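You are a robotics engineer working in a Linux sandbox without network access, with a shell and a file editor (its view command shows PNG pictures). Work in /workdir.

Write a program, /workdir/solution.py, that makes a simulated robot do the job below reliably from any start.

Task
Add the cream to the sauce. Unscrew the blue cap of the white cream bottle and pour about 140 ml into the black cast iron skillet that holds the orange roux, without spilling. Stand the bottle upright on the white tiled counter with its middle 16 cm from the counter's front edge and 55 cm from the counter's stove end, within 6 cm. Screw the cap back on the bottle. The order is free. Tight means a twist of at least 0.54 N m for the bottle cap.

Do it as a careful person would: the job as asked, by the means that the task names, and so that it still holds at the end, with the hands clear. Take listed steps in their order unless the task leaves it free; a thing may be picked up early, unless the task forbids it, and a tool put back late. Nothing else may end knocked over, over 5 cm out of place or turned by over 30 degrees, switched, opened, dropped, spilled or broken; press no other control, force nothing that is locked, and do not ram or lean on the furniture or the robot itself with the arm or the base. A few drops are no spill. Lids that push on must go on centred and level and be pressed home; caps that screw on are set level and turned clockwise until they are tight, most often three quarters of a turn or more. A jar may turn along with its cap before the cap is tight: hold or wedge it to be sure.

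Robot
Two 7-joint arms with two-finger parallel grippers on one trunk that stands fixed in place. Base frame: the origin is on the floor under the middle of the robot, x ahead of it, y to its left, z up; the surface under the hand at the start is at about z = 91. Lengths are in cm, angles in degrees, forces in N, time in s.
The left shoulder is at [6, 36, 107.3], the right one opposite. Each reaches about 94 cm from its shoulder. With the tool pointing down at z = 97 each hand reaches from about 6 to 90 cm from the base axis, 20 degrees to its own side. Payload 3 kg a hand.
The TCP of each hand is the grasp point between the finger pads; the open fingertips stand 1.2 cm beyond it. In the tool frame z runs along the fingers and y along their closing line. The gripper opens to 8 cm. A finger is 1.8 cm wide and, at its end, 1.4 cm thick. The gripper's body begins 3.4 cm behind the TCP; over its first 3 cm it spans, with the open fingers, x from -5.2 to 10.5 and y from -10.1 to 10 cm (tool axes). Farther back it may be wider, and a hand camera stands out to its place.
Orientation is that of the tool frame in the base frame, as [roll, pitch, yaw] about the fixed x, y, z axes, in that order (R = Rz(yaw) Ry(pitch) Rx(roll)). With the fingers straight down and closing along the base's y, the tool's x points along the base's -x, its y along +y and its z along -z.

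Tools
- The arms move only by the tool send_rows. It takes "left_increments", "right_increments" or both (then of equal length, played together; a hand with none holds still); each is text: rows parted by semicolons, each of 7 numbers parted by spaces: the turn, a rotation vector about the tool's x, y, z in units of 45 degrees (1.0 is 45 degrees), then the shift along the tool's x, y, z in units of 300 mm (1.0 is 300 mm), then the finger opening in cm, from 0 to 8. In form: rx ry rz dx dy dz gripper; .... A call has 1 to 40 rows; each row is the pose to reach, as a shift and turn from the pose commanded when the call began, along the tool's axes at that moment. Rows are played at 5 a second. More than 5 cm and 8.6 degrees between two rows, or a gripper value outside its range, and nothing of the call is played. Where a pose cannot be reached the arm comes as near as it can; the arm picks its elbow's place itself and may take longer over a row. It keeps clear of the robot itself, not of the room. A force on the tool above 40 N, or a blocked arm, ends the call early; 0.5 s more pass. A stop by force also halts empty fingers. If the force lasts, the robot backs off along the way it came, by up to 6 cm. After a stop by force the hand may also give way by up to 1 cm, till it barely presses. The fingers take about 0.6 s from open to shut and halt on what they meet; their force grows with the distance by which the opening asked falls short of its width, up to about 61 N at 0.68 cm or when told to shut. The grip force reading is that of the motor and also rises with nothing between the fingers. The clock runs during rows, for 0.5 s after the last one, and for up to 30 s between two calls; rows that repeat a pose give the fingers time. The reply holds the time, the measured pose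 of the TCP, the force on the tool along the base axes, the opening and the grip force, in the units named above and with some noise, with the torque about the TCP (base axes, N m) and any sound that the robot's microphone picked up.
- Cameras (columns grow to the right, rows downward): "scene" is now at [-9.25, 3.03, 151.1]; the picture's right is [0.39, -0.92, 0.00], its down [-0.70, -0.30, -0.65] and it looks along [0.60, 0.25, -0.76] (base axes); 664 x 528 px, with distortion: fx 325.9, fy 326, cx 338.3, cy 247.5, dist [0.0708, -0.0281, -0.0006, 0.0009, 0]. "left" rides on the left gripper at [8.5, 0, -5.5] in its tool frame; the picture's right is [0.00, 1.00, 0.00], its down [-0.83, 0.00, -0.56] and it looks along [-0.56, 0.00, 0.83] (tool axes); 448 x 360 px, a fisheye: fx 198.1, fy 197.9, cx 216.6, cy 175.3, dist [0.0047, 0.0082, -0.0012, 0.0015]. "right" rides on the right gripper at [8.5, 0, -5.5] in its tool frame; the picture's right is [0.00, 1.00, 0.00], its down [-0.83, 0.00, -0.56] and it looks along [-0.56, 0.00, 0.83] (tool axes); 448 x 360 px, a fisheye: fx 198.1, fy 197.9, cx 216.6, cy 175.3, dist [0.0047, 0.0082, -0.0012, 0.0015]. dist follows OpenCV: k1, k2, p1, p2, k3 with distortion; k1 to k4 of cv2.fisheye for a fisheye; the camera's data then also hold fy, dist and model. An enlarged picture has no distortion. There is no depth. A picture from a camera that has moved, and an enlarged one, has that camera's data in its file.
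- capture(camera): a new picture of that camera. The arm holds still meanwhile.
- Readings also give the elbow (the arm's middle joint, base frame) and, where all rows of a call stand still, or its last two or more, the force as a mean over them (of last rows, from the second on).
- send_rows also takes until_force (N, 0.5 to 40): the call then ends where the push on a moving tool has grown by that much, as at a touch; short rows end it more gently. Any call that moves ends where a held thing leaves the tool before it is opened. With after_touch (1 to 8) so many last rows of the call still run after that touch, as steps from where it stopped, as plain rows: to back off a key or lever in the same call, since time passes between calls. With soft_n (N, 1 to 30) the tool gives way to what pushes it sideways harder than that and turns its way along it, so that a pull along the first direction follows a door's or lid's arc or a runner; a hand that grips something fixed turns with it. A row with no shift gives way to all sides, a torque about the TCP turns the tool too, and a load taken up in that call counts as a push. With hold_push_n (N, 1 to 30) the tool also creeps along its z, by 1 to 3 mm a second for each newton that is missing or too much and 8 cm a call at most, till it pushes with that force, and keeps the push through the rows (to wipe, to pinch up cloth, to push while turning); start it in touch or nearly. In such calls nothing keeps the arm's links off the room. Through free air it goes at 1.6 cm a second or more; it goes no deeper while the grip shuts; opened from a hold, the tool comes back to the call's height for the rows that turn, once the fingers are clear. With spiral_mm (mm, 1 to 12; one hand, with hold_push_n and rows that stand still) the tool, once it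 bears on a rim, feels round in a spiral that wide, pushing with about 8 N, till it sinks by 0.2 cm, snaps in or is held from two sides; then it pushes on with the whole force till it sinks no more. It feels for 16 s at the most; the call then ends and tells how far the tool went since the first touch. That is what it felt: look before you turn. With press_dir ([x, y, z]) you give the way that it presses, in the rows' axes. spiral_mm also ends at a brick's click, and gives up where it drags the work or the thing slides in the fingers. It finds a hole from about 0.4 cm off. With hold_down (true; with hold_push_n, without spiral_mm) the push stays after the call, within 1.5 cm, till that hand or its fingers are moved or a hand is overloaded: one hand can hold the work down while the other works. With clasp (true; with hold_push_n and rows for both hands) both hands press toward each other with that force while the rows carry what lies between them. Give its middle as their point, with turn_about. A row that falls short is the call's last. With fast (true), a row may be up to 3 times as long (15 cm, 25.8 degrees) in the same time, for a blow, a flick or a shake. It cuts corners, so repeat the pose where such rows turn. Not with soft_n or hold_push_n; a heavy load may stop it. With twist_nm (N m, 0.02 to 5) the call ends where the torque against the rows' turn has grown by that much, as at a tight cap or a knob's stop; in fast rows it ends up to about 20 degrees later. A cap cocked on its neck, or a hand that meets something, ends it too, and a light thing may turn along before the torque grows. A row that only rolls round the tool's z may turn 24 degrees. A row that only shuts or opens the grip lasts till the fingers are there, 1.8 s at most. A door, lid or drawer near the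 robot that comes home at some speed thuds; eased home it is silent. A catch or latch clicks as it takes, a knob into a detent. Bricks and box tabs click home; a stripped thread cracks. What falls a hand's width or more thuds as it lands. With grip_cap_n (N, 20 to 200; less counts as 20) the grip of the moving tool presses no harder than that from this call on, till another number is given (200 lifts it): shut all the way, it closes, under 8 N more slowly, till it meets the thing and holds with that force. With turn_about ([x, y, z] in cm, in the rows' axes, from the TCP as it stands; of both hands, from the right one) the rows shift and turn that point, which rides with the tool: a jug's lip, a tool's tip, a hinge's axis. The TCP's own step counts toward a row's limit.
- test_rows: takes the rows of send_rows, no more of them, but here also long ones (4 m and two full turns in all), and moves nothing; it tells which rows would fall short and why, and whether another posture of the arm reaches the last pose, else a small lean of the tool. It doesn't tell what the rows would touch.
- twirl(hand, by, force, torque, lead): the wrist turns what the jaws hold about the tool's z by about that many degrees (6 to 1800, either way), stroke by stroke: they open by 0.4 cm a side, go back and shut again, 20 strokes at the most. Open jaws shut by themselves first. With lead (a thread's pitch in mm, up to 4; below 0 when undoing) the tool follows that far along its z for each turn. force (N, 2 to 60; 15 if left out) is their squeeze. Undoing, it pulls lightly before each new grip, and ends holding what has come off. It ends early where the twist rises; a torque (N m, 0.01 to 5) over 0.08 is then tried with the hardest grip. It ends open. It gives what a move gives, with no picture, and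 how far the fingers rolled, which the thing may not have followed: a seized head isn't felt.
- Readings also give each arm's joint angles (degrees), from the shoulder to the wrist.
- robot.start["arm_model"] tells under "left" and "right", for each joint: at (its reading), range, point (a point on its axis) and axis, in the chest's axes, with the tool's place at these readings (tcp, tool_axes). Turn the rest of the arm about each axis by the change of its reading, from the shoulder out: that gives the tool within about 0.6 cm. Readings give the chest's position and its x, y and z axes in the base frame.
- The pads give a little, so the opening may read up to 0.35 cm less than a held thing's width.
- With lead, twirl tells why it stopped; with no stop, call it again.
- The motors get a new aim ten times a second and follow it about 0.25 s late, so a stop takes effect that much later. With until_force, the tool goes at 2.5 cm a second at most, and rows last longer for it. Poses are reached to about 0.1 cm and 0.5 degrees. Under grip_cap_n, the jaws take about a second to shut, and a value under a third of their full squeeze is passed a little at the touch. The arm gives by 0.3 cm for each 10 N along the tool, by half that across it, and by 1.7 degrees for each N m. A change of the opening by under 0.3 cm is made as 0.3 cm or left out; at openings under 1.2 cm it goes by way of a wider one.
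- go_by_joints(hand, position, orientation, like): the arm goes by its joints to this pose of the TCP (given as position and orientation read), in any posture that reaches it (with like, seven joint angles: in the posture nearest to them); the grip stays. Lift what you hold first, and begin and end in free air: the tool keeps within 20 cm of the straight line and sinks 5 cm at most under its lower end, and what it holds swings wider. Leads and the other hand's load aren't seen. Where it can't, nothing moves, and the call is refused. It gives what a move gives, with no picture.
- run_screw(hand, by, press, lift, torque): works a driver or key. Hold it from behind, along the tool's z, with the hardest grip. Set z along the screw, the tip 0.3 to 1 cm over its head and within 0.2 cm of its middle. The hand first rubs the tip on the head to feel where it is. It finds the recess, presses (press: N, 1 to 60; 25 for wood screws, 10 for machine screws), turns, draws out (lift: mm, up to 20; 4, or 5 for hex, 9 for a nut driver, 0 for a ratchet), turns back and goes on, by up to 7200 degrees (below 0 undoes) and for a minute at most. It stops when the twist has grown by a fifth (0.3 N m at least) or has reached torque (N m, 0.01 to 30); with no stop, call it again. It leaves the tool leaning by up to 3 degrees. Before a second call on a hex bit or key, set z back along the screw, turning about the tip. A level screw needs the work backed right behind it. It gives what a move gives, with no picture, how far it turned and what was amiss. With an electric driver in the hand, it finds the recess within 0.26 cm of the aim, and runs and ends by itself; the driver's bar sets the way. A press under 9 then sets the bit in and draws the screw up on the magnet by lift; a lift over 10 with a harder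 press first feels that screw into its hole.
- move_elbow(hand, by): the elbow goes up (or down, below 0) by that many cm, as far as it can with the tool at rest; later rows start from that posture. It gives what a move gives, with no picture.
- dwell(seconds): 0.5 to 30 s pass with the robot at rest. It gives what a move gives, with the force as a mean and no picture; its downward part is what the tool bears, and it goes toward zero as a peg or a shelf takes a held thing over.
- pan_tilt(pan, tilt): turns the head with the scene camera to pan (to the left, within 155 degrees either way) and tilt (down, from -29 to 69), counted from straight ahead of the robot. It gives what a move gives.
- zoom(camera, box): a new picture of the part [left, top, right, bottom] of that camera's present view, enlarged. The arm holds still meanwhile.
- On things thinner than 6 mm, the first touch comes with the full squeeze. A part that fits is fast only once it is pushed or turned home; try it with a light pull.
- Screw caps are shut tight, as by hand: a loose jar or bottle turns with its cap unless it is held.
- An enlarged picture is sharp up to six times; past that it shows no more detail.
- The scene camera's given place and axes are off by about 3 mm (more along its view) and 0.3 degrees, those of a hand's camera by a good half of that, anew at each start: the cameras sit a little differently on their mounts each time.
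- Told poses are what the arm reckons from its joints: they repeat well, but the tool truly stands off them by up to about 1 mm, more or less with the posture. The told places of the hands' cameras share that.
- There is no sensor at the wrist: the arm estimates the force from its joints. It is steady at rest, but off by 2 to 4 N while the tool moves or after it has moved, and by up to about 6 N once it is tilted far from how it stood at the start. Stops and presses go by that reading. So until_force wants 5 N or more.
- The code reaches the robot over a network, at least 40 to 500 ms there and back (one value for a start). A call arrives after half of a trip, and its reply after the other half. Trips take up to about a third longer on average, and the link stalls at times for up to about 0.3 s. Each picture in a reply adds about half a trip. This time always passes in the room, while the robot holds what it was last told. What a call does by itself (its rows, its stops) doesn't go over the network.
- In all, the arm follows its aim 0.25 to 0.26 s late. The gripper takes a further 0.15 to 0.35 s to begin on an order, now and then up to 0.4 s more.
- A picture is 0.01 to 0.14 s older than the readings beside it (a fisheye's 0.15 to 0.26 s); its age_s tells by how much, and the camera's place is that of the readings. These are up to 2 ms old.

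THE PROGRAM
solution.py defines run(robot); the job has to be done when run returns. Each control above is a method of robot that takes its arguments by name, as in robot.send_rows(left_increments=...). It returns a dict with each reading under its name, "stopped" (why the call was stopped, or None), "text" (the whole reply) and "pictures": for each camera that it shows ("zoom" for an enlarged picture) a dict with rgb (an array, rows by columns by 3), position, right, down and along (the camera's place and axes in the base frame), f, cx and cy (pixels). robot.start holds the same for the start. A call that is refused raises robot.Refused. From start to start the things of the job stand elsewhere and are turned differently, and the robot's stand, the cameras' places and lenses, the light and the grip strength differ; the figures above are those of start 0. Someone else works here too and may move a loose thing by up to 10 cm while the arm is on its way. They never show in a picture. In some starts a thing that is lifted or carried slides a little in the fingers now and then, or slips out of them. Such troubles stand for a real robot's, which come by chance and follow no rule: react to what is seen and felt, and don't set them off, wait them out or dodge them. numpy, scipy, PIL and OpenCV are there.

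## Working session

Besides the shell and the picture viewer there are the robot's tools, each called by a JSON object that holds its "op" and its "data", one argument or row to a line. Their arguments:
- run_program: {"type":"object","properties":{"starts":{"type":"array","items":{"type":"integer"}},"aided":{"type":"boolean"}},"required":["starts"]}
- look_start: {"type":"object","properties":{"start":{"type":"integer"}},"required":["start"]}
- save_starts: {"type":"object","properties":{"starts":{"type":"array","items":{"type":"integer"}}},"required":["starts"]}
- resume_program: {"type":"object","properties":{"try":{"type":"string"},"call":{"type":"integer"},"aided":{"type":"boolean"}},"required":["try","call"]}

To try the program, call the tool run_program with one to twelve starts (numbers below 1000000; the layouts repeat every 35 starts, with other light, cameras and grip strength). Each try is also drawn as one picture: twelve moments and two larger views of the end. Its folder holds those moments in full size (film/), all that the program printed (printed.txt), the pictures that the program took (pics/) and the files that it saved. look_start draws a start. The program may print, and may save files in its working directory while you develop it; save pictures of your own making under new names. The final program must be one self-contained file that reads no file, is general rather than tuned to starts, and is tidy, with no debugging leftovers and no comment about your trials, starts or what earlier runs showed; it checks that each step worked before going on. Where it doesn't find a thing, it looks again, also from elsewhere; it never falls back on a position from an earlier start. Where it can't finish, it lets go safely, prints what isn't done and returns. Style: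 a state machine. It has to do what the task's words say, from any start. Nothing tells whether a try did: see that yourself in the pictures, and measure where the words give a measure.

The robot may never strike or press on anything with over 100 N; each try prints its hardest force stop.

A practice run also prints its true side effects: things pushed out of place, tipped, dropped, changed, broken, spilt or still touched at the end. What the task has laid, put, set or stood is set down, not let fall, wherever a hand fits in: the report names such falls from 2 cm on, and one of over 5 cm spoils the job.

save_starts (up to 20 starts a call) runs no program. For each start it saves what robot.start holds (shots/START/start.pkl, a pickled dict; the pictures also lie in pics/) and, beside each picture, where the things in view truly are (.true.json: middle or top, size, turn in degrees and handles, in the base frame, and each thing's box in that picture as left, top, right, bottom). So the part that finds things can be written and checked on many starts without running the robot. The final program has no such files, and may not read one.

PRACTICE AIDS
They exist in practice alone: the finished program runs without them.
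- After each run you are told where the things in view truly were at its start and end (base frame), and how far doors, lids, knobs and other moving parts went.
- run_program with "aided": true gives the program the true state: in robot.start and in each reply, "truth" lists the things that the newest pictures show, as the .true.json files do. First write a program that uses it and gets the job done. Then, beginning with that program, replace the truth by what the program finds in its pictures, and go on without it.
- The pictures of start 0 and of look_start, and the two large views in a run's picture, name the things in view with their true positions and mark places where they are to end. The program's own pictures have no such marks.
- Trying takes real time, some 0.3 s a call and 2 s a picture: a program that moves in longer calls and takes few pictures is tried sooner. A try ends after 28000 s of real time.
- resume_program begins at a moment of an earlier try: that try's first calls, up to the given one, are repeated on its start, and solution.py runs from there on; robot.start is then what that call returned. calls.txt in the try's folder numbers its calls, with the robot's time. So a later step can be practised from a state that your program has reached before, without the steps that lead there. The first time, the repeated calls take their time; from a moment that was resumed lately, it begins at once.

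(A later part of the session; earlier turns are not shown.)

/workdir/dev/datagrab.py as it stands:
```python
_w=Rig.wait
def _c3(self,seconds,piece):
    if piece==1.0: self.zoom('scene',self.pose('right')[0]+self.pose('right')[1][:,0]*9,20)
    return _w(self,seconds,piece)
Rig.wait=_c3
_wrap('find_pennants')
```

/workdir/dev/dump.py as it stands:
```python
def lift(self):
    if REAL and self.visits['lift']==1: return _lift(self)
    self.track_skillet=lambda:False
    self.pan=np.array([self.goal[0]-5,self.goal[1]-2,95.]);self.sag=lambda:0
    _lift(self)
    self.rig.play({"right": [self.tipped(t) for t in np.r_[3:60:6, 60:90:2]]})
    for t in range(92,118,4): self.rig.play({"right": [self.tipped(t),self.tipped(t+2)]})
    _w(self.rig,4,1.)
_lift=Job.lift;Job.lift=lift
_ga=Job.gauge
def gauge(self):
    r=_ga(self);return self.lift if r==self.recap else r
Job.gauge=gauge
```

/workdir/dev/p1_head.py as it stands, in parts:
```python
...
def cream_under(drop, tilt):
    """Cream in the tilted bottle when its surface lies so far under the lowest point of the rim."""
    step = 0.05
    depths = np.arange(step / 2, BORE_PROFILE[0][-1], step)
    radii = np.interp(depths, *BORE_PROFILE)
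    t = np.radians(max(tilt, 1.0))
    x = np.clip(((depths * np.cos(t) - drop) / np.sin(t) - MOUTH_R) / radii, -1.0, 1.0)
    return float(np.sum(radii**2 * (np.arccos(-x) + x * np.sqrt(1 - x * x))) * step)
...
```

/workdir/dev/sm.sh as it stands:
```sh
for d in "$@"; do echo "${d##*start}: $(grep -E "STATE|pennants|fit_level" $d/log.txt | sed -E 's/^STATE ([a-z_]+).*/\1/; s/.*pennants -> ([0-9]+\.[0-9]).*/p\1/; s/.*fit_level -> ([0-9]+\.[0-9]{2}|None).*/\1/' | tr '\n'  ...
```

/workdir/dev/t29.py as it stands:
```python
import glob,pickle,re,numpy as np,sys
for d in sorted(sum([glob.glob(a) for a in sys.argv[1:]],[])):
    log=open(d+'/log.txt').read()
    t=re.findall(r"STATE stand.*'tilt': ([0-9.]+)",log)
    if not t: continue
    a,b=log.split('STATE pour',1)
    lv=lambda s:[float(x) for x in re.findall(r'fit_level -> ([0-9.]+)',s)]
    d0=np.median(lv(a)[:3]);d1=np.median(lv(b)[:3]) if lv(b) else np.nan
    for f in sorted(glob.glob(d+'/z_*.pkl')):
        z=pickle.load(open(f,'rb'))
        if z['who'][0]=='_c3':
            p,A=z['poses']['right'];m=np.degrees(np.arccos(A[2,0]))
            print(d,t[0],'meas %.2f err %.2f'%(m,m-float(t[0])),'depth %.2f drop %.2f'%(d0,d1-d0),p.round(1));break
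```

{"op": "run_program", "data": {
  "starts": [54,58,4,57],
  "aided": true
}}

```text
start 54: the program ran to its end; ended at 189 s after 75 calls; force stops 0; side effects: crema tipped; spilled 230 ml or g; crema is still touched; crema/cap is still touched; something was spilt; picture: runs/030_start54/film.png
truly, at the start (base frame, cm): crema bottle middle [92.6, -2.9, 101.2], turned -86.0 degrees; cast iron skillet middle [35.0, 21.2, 93.5], turned 94.0 degrees; front counter top [35.0, -42.0, 91.0], turned -90.0 degrees; prep bowl middle [55.9, -23.5, 93.2], turned -90.0 degrees; prep bowl middle [55.5, -39.2, 93.2], turned -60.0 degrees; garlic clove middle [54.4, -38.8, 91.9], turned -120.0 degrees; garlic clove middle [56.5, -38.4, 91.9], turned 120.0 degrees; garlic clove middle [55.7, -40.4, 91.9], turned 0.0 degrees; sausage slice middle [69.8, 16.2, 94.7], turned -47.0 degrees; sausage slice middle [69.1, 22.1, 93.4], turned -173.0 degrees; sausage slice middle [67.6, 18.6, 93.4], turned 111.0 degrees; pasta bowl middle [71.4, -30.3, 94.5], turned -90.0 degrees; sausage slice middle [67.9, 14.9, 94.1], turned -156.0 degrees; sausage slice middle [71.5, 19.2, 94.1], turned 70.0 degrees; sausage slice middle [70.9, 19.5, 93.4], turned -148.0 degrees; sausage slice middle [67.2, 14.5, 93.4], turned 44.0 degrees
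truly, at the end (base frame, cm): crema bottle middle [47.4, -23.0, 102.8], turned -144.0 degrees; cast iron skillet middle [35.0, 21.2, 93.5], turned 94.0 degrees; front counter top [35.0, -42.0, 91.0], turned -90.0 degrees; bottle cap middle [37.9, 36.0, 118.8], turned -17.0 degrees; prep bowl middle [56.1, -23.3, 93.2], turned -87.0 degrees; prep bowl middle [55.5, -39.2, 93.2], turned -60.0 degrees; garlic clove middle [56.5, -38.4, 91.9], turned 120.0 degrees; garlic clove middle [55.7, -40.4, 91.9], turned 0.0 degrees; pasta bowl middle [71.4, -30.3, 94.5], turned -90.0 degrees; pasta bowl middle [71.4, -30.3, 93.3], turned -90.0 degrees; shrimp piece middle [68.1, -8.1, 93.6], turned -61.0 degrees; shrimp piece middle [67.4, -5.8, 93.5], turned -102.0 degrees; shrimp piece middle [70.2, -8.8, 93.6], turned -115.0 degrees; shrimp piece middle [68.6, -5.7, 94.5], turned -121.0 degrees; shrimp piece middle [70.9, -7.6, 94.4], turned -104.0 degrees; shrimp piece middle [73.0, -8.6, 93.6], turned -179.0 degrees
Poured about 155 ml.
Not done: screwing the cap on.
Not done: standing the bottle at its place.

start 58: the program ran to its end; ended at 177 s after 77 calls; force stops 0; side effects: crema tipped; spilled 142 ml or g; crema is still touched; crema/cap is still touched; something was spilt; picture: runs/030_start58/film.png
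truly, at the start (base frame, cm): crema bottle middle [92.6, -7.9, 101.2], turned -86.0 degrees; cast iron skillet middle [36.5, 13.4, 93.5], turned 90.0 degrees; front counter top [35.0, -47.0, 91.0], turned -90.0 degrees; prep bowl middle [55.5, -44.2, 93.2], turned -60.0 degrees; prep bowl middle [55.9, -28.5, 93.2], turned -90.0 degrees; sausage slice middle [69.1, 17.1, 93.4], turned -173.0 degrees; sausage slice middle [69.8, 11.1, 94.7], turned -47.0 degrees; pasta bowl middle [71.4, -35.3, 94.5], turned -90.0 degrees; sausage slice middle [67.6, 13.6, 93.4], turned 111.0 degrees; sausage slice middle [71.5, 14.1, 94.1], turned 70.0 degrees; sausage slice middle [67.9, 9.9, 94.1], turned -156.0 degrees; garlic clove middle [56.4, -43.4, 91.9], turned 120.0 degrees; garlic clove middle [54.3, -43.8, 91.9], turned -120.0 degrees; glass lid middle [82.2, -57.4, 110.0], turned -90.0 degrees; sausage slice middle [70.9, 14.5, 93.4], turned -148.0 degrees; garlic clove middle [55.7, -45.4, 91.9], turned 0.0 degrees
truly, at the end (base frame, cm): crema bottle middle [46.6, -27.7, 102.8], turned -145.0 degrees; cast iron skillet middle [36.5, 13.4, 93.5], turned 90.0 degrees; front counter top [35.0, -47.0, 91.0], turned -90.0 degrees; bottle cap middle [38.3, 36.1, 118.3], turned -16.0 degrees; prep bowl middle [55.9, -28.5, 93.2], turned -90.0 degrees; prep bowl middle [55.5, -44.2, 93.2], turned -60.0 degrees; garlic clove middle [56.4, -43.4, 91.9], turned 120.0 degrees; garlic clove middle [55.7, -45.4, 91.9], turned 0.0 degrees; pasta bowl middle [71.4, -35.3, 94.5], turned -90.0 degrees; pasta bowl middle [71.4, -35.3, 93.3], turned -90.0 degrees; shrimp piece middle [68.1, -13.1, 93.6], turned -61.0 degrees; shrimp piece middle [67.4, -10.9, 93.5], turned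 -102.0 degrees; shrimp piece middle [70.2, -13.8, 93.6], turned -115.0 degrees; shrimp piece middle [68.6, -10.8, 94.5], turned -121.0 degrees; shrimp piece middle [70.9, -12.6, 94.4], turned -104.0 degrees; shrimp piece middle [73.0, -13.6, 93.6], turned -179.0 degrees
Poured about 131 ml.
Not done: screwing the cap on.
Not done: standing the bottle at its place.

start 4: the program ran to its end; ended at 189 s after 83 calls; force stops 0; side effects: crema tipped; spilled 227 ml or g; crema is still touched; crema/cap is still touched; something was spilt; picture: runs/030_start4/film.png
truly, at the start (base frame, cm): crema bottle middle [92.6, -7.9, 101.2], turned -86.0 degrees; cast iron skillet middle [33.9, 9.3, 93.5], turned 92.0 degrees; front counter top [35.0, -47.0, 91.0], turned -90.0 degrees; prep bowl middle [55.9, -28.5, 93.2], turned -90.0 degrees; prep bowl middle [55.5, -44.2, 93.2], turned -60.0 degrees; garlic clove middle [54.4, -43.8, 91.9], turned -120.0 degrees; garlic clove middle [56.5, -43.4, 91.9], turned 120.0 degrees; garlic clove middle [55.7, -45.4, 91.9], turned 0.0 degrees; pasta bowl middle [71.4, -35.3, 94.5], turned -90.0 degrees; pasta bowl middle [71.4, -35.3, 93.3], turned -90.0 degrees; shrimp piece middle [68.1, -13.1, 93.6], turned -61.0 degrees; sausage slice middle [64.5, 7.7, 93.5], turned -23.0 degrees; shrimp piece middle [68.6, -10.7, 94.5], turned -121.0 degrees; shrimp piece middle [67.4, -10.8, 93.5], turned -102.0 degrees; shrimp piece middle [70.2, -13.8, 93.6], turned -115.0 degrees; shrimp piece middle [70.9, -12.6, 94.4], turned -104.0 degrees
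truly, at the end (base frame, cm): crema bottle middle [50.7, -28.5, 104.8], turned -154.0 degrees; cast iron skillet middle [33.9, 9.3, 93.5], turned 92.0 degrees; front counter top [35.0, -47.0, 91.0], turned -90.0 degrees; bottle cap middle [37.8, 36.0, 118.3], turned -16.0 degrees; prep bowl middle [56.8, -28.6, 93.2], turned -92.0 degrees; prep bowl middle [55.5, -44.2, 93.2], turned -60.0 degrees; garlic clove middle [56.5, -43.4, 91.9], turned 120.0 degrees; garlic clove middle [55.7, -45.4, 91.9], turned 0.0 degrees; pasta bowl middle [71.4, -35.3, 94.5], turned -90.0 degrees; pasta bowl middle [71.4, -35.3, 93.3], turned -90.0 degrees; shrimp piece middle [68.1, -13.1, 93.6], turned -61.0 degrees; shrimp piece middle [67.4, -10.8, 93.5], turned -102.0 degrees; shrimp piece middle [70.2, -13.8, 93.6], turned -115.0 degrees; shrimp piece middle [68.6, -10.7, 94.5], turned -121.0 degrees; shrimp piece middle [70.9, -12.6, 94.4], turned -104.0 degrees; shrimp piece middle [68.3, -8.9, 93.6], turned 176.0 degrees
truly, parts that move: stove oven dial turns from 0 (shut) to 260 (open) degrees: 0 at the start, 0 to 0 on the way, 0 at the end
Poured about 158 ml.
Not done: screwing the cap on.
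Not done: standing the bottle at its place.

start 57: the program ran to its end; ended at 184 s after 87 calls; force stops 0; side effects: crema tipped; spilled 276 ml or g; crema is still touched; crema/cap is still touched; something was spilt; picture: runs/030_start57/film.png
truly, at the start (base frame, cm): crema bottle middle [92.7, 2.1, 101.2], turned -86.0 degrees; cast iron skillet middle [35.3, 20.6, 93.5], turned -88.0 degrees; front counter top [35.0, -37.0, 91.0], turned -90.0 degrees; dish cupboard light button middle [73.3, -10.2, 140.6], slid to -0.0 (shut 0.0, open 0.2); prep bowl middle [55.9, -18.5, 93.2], turned -90.0 degrees; prep bowl middle [55.5, -34.2, 93.2], turned -60.0 degrees; garlic clove middle [54.3, -33.8, 91.9], turned -120.0 degrees; garlic clove middle [56.4, -33.4, 91.9], turned 120.0 degrees; garlic clove middle [55.7, -35.4, 91.9], turned 0.0 degrees; sausage slice middle [64.5, 17.6, 93.5], turned -23.0 degrees; sausage slice middle [67.9, 19.9, 94.1], turned -156.0 degrees; sausage slice middle [67.6, 23.6, 93.4], turned 111.0 degrees; sausage slice middle [69.8, 21.1, 94.7], turned -47.0 degrees; sausage slice middle [67.2, 19.5, 93.4], turned 44.0 degrees; sausage half slice middle [66.1, 15.6, 93.4], turned 100.0 degrees; sausage slice middle [69.1, 27.1, 93.4], turned -173.0 degrees
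truly, at the end (base frame, cm): crema bottle middle [46.5, -17.1, 102.8], turned -74.0 degrees; cast iron skillet middle [35.3, 20.6, 93.5], turned -88.0 degrees; front counter top [35.0, -37.0, 91.0], turned -90.0 degrees; bottle cap middle [37.7, 35.9, 118.5], turned -144.0 degrees; prep bowl middle [56.2, -18.3, 93.2], turned -88.0 degrees; prep bowl middle [55.5, -34.2, 93.2], turned -60.0 degrees; garlic clove middle [56.4, -33.4, 91.9], turned 120.0 degrees; garlic clove middle [55.7, -35.4, 91.9], turned 0.0 degrees; pasta bowl middle [71.4, -25.3, 94.5], turned -90.0 degrees; pasta bowl middle [71.4, -25.3, 93.3], turned -90.0 degrees; shrimp piece middle [68.1, -3.1, 93.6], turned -61.0 degrees; shrimp piece middle [67.4, -0.9, 93.5], turned -102.0 degrees; shrimp piece middle [70.2, -3.8, 93.6], turned -115.0 degrees; shrimp piece middle [68.6, -0.8, 94.5], turned -121.0 degrees; shrimp piece middle [70.9, -2.6, 94.4], turned -104.0 degrees; shrimp piece middle [68.3, 1.1, 93.6], turned 176.0 degrees
truly, parts that move: dish cupboard light button slides from 0 (shut) to 2 (open) mm: -0 at the start, -0 to -0 on the way, -0 at the end; cooker dial turns from 0 (shut) to 120 (open) degrees: 0 at the start, 0 to 0 on the way, 0 at the end; stove oven dial turns from 0 (shut) to 260 (open) degrees: 0 at the start, 0 to 0 on the way, 0 at the end
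The step 'carry' was cut short: stopped in row 5 (left hand): the held thing left the tool; the commanded pose is now the measured one.
Poured about -0 ml.
Not done: pouring 140 ml.
Not done: screwing the cap on.
Not done: standing the bottle at its place.
```

```bash
cd /workdir/dev; (cat p1_head.py p2_rig.py p3_job.py p9_dev.py datagrab.py dump.py; echo REAL=False) > ../solution.py; cd ..; bash dev/sm.sh runs/030_*; python3 dev/t29.py 'runs/030_*'
```

```text
4: .. .. gauge 7.93 7.93 7.92 lift p5.4 p4.2 pour stand p3.4 check_hold regrip gauge 12.02 12.00 11.99 lift 
54: .. .. gauge 8.08 8.07 8.09 lift p5.4 p5.3 pour stand p5.3 check_hold gauge 12.05 12.06 12.05 lift 
57: .. recover grip_cap carry .. gauge 10.66 10.68 10.65 lift p5.7 p0.0 stand p0.0 check_hold regrip gauge 10.65 10.68 10.67 lift 
58: .. .. gauge 10.79 10.89 10.77 lift p5.2 p4.9 pour stand p5.0 check_hold gauge 14.13 14.16 14.14 lift 
runs/030_start4 85.77 meas 85.90 err 0.13 depth 7.93 drop 4.08 [ 49.8  -3.2 104. ]
runs/030_start54 86.09 meas 85.80 err -0.29 depth 8.09 drop 3.97 [ 52.    8.5 104.1]
runs/030_start58 91.92 meas 91.70 err -0.22 depth 10.80 drop 3.35 [ 53.    0.9 104. ]
```

{"op": "run_program", "data": {
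  "starts": [54,58,4,57],
  "aided": true
}}

```text
start 54: the program ran to its end; ended at 131 s after 48 calls; force stops 0; side effects: crema tipped; spilled 374 ml or g; crema is still touched; crema/cap is still touched; something was spilt; picture: runs/031_start54/film.png
truly, at the start (base frame, cm): crema bottle middle [92.6, -2.9, 101.2], turned -86.0 degrees; cast iron skillet middle [35.0, 21.2, 93.5], turned 94.0 degrees; front counter top [35.0, -42.0, 91.0], turned -90.0 degrees; prep bowl middle [55.9, -23.5, 93.2], turned -90.0 degrees; prep bowl middle [55.5, -39.2, 93.2], turned -60.0 degrees; garlic clove middle [54.4, -38.8, 91.9], turned -120.0 degrees; garlic clove middle [56.5, -38.4, 91.9], turned 120.0 degrees; garlic clove middle [55.7, -40.4, 91.9], turned 0.0 degrees; sausage slice middle [69.8, 16.2, 94.7], turned -47.0 degrees; sausage slice middle [69.1, 22.1, 93.4], turned -173.0 degrees; sausage slice middle [67.6, 18.6, 93.4], turned 111.0 degrees; pasta bowl middle [71.4, -30.3, 94.5], turned -90.0 degrees; sausage slice middle [67.9, 14.9, 94.1], turned -156.0 degrees; sausage slice middle [71.5, 19.2, 94.1], turned 70.0 degrees; sausage slice middle [70.9, 19.5, 93.4], turned -148.0 degrees; sausage slice middle [67.2, 14.5, 93.4], turned 44.0 degrees
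truly, at the end (base frame, cm): crema bottle middle [47.6, -23.0, 102.8], turned -141.0 degrees; cast iron skillet middle [35.0, 21.2, 93.5], turned 94.0 degrees; front counter top [35.0, -42.0, 91.0], turned -90.0 degrees; bottle cap middle [37.9, 35.9, 118.6], turned -18.0 degrees; prep bowl middle [56.1, -23.3, 93.2], turned -87.0 degrees; prep bowl middle [55.5, -39.2, 93.2], turned -60.0 degrees; garlic clove middle [56.5, -38.4, 91.9], turned 120.0 degrees; garlic clove middle [55.7, -40.4, 91.9], turned 0.0 degrees; pasta bowl middle [71.4, -30.3, 94.5], turned -90.0 degrees; pasta bowl middle [71.4, -30.3, 93.3], turned -90.0 degrees; shrimp piece middle [68.1, -8.1, 93.6], turned -61.0 degrees; shrimp piece middle [67.4, -5.8, 93.5], turned -102.0 degrees; shrimp piece middle [70.2, -8.8, 93.6], turned -115.0 degrees; shrimp piece middle [68.6, -5.7, 94.5], turned -121.0 degrees; shrimp piece middle [70.9, -7.6, 94.4], turned -104.0 degrees; shrimp piece middle [73.0, -8.6, 93.6], turned -179.0 degrees
Poured about 0 ml.
Not done: pouring 140 ml.
Not done: screwing the cap on.
Not done: standing the bottle at its place.

start 58: the program ran to its end; ended at 120 s after 48 calls; force stops 0; side effects: crema tipped; spilled 271 ml or g; crema is still touched; crema/cap is still touched; something was spilt; picture: runs/031_start58/film.png
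truly, at the start (base frame, cm): crema bottle middle [92.6, -7.9, 101.2], turned -86.0 degrees; cast iron skillet middle [36.5, 13.4, 93.5], turned 90.0 degrees; front counter top [35.0, -47.0, 91.0], turned -90.0 degrees; prep bowl middle [55.5, -44.2, 93.2], turned -60.0 degrees; prep bowl middle [55.9, -28.5, 93.2], turned -90.0 degrees; sausage slice middle [69.1, 17.1, 93.4], turned -173.0 degrees; sausage slice middle [69.8, 11.1, 94.7], turned -47.0 degrees; pasta bowl middle [71.4, -35.3, 94.5], turned -90.0 degrees; sausage slice middle [67.6, 13.6, 93.4], turned 111.0 degrees; sausage slice middle [71.5, 14.1, 94.1], turned 70.0 degrees; sausage slice middle [67.9, 9.9, 94.1], turned -156.0 degrees; garlic clove middle [56.4, -43.4, 91.9], turned 120.0 degrees; garlic clove middle [54.3, -43.8, 91.9], turned -120.0 degrees; glass lid middle [82.2, -57.4, 110.0], turned -90.0 degrees; sausage slice middle [70.9, 14.5, 93.4], turned -148.0 degrees; garlic clove middle [55.7, -45.4, 91.9], turned 0.0 degrees
truly, at the end (base frame, cm): crema bottle middle [47.1, -27.7, 102.8], turned -142.0 degrees; cast iron skillet middle [36.5, 13.4, 93.5], turned 90.0 degrees; front counter top [35.0, -47.0, 91.0], turned -90.0 degrees; bottle cap middle [38.1, 36.1, 118.7], turned -18.0 degrees; prep bowl middle [56.0, -28.3, 93.2], turned -89.0 degrees; prep bowl middle [55.5, -44.2, 93.2], turned -60.0 degrees; garlic clove middle [56.4, -43.4, 91.9], turned 120.0 degrees; garlic clove middle [55.7, -45.4, 91.9], turned 0.0 degrees; pasta bowl middle [71.4, -35.3, 94.5], turned -90.0 degrees; pasta bowl middle [71.4, -35.3, 93.3], turned -90.0 degrees; shrimp piece middle [68.1, -13.1, 93.6], turned -61.0 degrees; shrimp piece middle [67.4, -10.9, 93.5], turned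 -102.0 degrees; shrimp piece middle [70.2, -13.8, 93.6], turned -115.0 degrees; shrimp piece middle [68.6, -10.8, 94.5], turned -121.0 degrees; shrimp piece middle [70.9, -12.6, 94.4], turned -104.0 degrees; shrimp piece middle [73.0, -13.6, 93.6], turned -179.0 degrees
Poured about 0 ml.
Not done: pouring 140 ml.
Not done: screwing the cap on.
Not done: standing the bottle at its place.

start 4: the program ran to its end; ended at 124 s after 48 calls; force stops 0; side effects: crema tipped; spilled 382 ml or g; crema is still touched; crema/cap is still touched; something was spilt; picture: runs/031_start4/film.png
truly, at the start (base frame, cm): crema bottle middle [92.6, -7.9, 101.2], turned -86.0 degrees; cast iron skillet middle [33.9, 9.3, 93.5], turned 92.0 degrees; front counter top [35.0, -47.0, 91.0], turned -90.0 degrees; prep bowl middle [55.9, -28.5, 93.2], turned -90.0 degrees; prep bowl middle [55.5, -44.2, 93.2], turned -60.0 degrees; garlic clove middle [54.4, -43.8, 91.9], turned -120.0 degrees; garlic clove middle [56.5, -43.4, 91.9], turned 120.0 degrees; garlic clove middle [55.7, -45.4, 91.9], turned 0.0 degrees; pasta bowl middle [71.4, -35.3, 94.5], turned -90.0 degrees; pasta bowl middle [71.4, -35.3, 93.3], turned -90.0 degrees; shrimp piece middle [68.1, -13.1, 93.6], turned -61.0 degrees; sausage slice middle [64.5, 7.7, 93.5], turned -23.0 degrees; shrimp piece middle [68.6, -10.7, 94.5], turned -121.0 degrees; shrimp piece middle [67.4, -10.8, 93.5], turned -102.0 degrees; shrimp piece middle [70.2, -13.8, 93.6], turned -115.0 degrees; shrimp piece middle [70.9, -12.6, 94.4], turned -104.0 degrees
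truly, at the end (base frame, cm): crema bottle middle [46.8, -27.9, 102.8], turned -147.0 degrees; cast iron skillet middle [33.9, 9.3, 93.5], turned 92.0 degrees; front counter top [35.0, -47.0, 91.0], turned -90.0 degrees; bottle cap middle [37.9, 36.0, 118.5], turned -16.0 degrees; prep bowl middle [55.9, -28.5, 93.2], turned -90.0 degrees; prep bowl middle [55.5, -44.2, 93.2], turned -60.0 degrees; garlic clove middle [56.5, -43.4, 91.9], turned 120.0 degrees; garlic clove middle [55.7, -45.4, 91.9], turned 0.0 degrees; pasta bowl middle [71.4, -35.3, 94.5], turned -90.0 degrees; pasta bowl middle [71.4, -35.3, 93.3], turned -90.0 degrees; shrimp piece middle [68.1, -13.1, 93.6], turned -61.0 degrees; shrimp piece middle [67.4, -10.8, 93.5], turned -102.0 degrees; shrimp piece middle [68.6, -10.7, 94.5], turned -121.0 degrees; shrimp piece middle [70.9, -12.6, 94.4], turned -104.0 degrees; shrimp piece middle [73.0, -13.6, 93.6], turned -179.0 degrees; shrimp piece middle [69.6, -8.2, 94.4], turned -173.0 degrees
truly, parts that move: stove oven dial turns from 0 (shut) to 260 (open) degrees: 0 at the start, 0 to 0 on the way, 0 at the end
Poured about 0 ml.
Not done: pouring 140 ml.
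Not done: screwing the cap on.
Not done: standing the bottle at its place.

start 57: the program ran to its end; ended at 125 s after 49 calls; force stops 0; side effects: crema tipped; spilled 276 ml or g; crema is still touched; crema/cap is still touched; something was spilt; picture: runs/031_start57/film.png
truly, at the start (base frame, cm): crema bottle middle [92.7, 2.1, 101.2], turned -86.0 degrees; cast iron skillet middle [35.3, 20.6, 93.5], turned -88.0 degrees; front counter top [35.0, -37.0, 91.0], turned -90.0 degrees; dish cupboard light button middle [73.3, -10.2, 140.6], slid to -0.0 (shut 0.0, open 0.2); prep bowl middle [55.9, -18.5, 93.2], turned -90.0 degrees; prep bowl middle [55.5, -34.2, 93.2], turned -60.0 degrees; garlic clove middle [54.3, -33.8, 91.9], turned -120.0 degrees; garlic clove middle [56.4, -33.4, 91.9], turned 120.0 degrees; garlic clove middle [55.7, -35.4, 91.9], turned 0.0 degrees; sausage slice middle [64.5, 17.6, 93.5], turned -23.0 degrees; sausage slice middle [67.9, 19.9, 94.1], turned -156.0 degrees; sausage slice middle [67.6, 23.6, 93.4], turned 111.0 degrees; sausage slice middle [69.8, 21.1, 94.7], turned -47.0 degrees; sausage slice middle [67.2, 19.5, 93.4], turned 44.0 degrees; sausage half slice middle [66.1, 15.6, 93.4], turned 100.0 degrees; sausage slice middle [69.1, 27.1, 93.4], turned -173.0 degrees
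truly, at the end (base frame, cm): crema bottle middle [46.6, -17.1, 102.8], turned -71.0 degrees; cast iron skillet middle [35.3, 20.6, 93.5], turned -88.0 degrees; front counter top [35.0, -37.0, 91.0], turned -90.0 degrees; bottle cap middle [37.9, 35.9, 118.8], turned -146.0 degrees; prep bowl middle [56.1, -18.3, 93.2], turned -88.0 degrees; prep bowl middle [55.5, -34.2, 93.2], turned -60.0 degrees; garlic clove middle [56.4, -33.4, 91.9], turned 120.0 degrees; garlic clove middle [55.7, -35.4, 91.9], turned 0.0 degrees; pasta bowl middle [71.4, -25.3, 94.5], turned -90.0 degrees; pasta bowl middle [71.4, -25.3, 93.3], turned -90.0 degrees; shrimp piece middle [68.1, -3.1, 93.6], turned -61.0 degrees; shrimp piece middle [67.4, -0.9, 93.5], turned -102.0 degrees; shrimp piece middle [70.2, -3.8, 93.6], turned -115.0 degrees; shrimp piece middle [68.6, -0.8, 94.5], turned -121.0 degrees; shrimp piece middle [70.9, -2.6, 94.4], turned -104.0 degrees; shrimp piece middle [68.3, 1.1, 93.6], turned 176.0 degrees
truly, parts that move: dish cupboard light button slides from 0 (shut) to 2 (open) mm: -0 at the start, -0 to -0 on the way, -0 at the end; cooker dial turns from 0 (shut) to 120 (open) degrees: 0 at the start, 0 to 0 on the way, 0 at the end; stove oven dial turns from 0 (shut) to 260 (open) degrees: 0 at the start, 0 to 0 on the way, 0 at the end
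Poured about 0 ml.
Not done: pouring 140 ml.
Not done: screwing the cap on.
Not done: standing the bottle at its place.
```

```bash
cd /workdir; cp dev/final_029.py solution.py; bash dev/sm.sh runs/031_*
```

```text
4: .. .. gauge 8.00 7.94 7.92 lift 
54: .. .. gauge 8.08 8.10 8.10 lift 
57: .. .. gauge 10.66 10.67 10.65 lift 
58: .. .. gauge 10.80 10.79 10.76 lift 
```

```bash
cd /workdir/dev; cat > t33.py <<'E'
exec(open('p1_head.py').read())
D=np.array([(90.95,155),(91.79,137),(89.41,172),(90.32,158),(86.92,216),(88.08,200),(85.65,248),(86.89,217),(86.09,230),(91.92,142),(85.77,227)]);D=D[D[:,0].argsort()]
def res(p): return np.array([cream_under(-p[0]-p[1]*(t-90),t)-v for t,v in D])
print('now',res([.72,0]).round(0))
f=least_squares(res,[.7,0.0],diff_step=None,x_scale=[1,.1]);print(f.x,f.fun.round(0),f.fun.std())
c=np.polyfit(D[:,0]-90,D[:,1],1);print(c,(np.polyval(c,D[:,0]-90)-D[:,1]).round(0))
E
python3 t33.py
```

```text
now [ -5.  14.   5.   3.   3.  -3.   1.  -1.  -9.  -6. -13.]
[0.76031804 0.02044732] [-10.   9.   0.   0.   1.  -2.   4.   4.  -3.   2.  -5.] 4.8129858203266425
[-16.03049176 167.46779351] [-11.   8.   0.   0.   1.  -2.   5.   4.  -3.   2.  -5.]
```

```bash
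cd /workdir; cmp solution.py dev/final_029.py && echo same; cat dev/build.sh; grep -n "BRIM\|cream_under\|brim" dev/p1_head.py dev/p2_rig.py dev/p3_job.py; wc -l solution.py
```

```text
same
cd /workdir/dev
cat p1_head.py p2_rig.py p3_job.py | grep -v DBG > ../solution.py
python3 - <<'P'
import ast,re,collections
s=open('../solution.py').read();t=ast.parse(s)
words=collections.Counter(re.findall(r'\w+',s))
names=[n.name for n in ast.walk(t) if isinstance(n,(ast.FunctionDef,ast.ClassDef))]+[n.id for n in ast.walk(t) if isinstance(n,ast.Name) and isinstance(n.ctx,ast.Store)]+[a.asname or a.name for n in ast.walk(t) if isinstance(n,(ast.Import,ast.ImportFrom)) for a in n.names]
print('unused',[n for n in set(names) if words[n]<2]);print('long',[i+1 for i,l in enumerate(s.split('\n')) if len(l)>120], 'lines',s.count('\n'))
for f in ast.walk(t):
    if isinstance(f,ast.FunctionDef):
        st={n.id for n in ast.walk(f) if isinstance(n,ast.Name) and isinstance(n.ctx,ast.Store)};ld={n.id for n in ast.walk(f) if isinstance(n,ast.Name) and isinstance(n.ctx,ast.Load)}
        if st-ld-{'_'}: print(f.name,st-ld)
exec(compile(s,'s','exec'),{})
P
dev/p1_head.py:33:BRIM = 0.72
dev/p1_head.py:447:def cream_under(drop, tilt):
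dev/p3_job.py:23:        self.brim = BRIM
dev/p3_job.py:409:        amounts = [cream_under(depth, 0.0) for depth in depths if depth]
dev/p3_job.py:438:            self.brim = brentq(lambda brim: cream_under(-brim, self.tilt) - self.left_over, -3.0, 5.0)
dev/p3_job.py:440:        tilt = brentq(lambda tilt: cream_under(-self.brim, tilt) - max(self.full - DOSE, 10.0), 5.0, 175.0)
1105 solution.py
```

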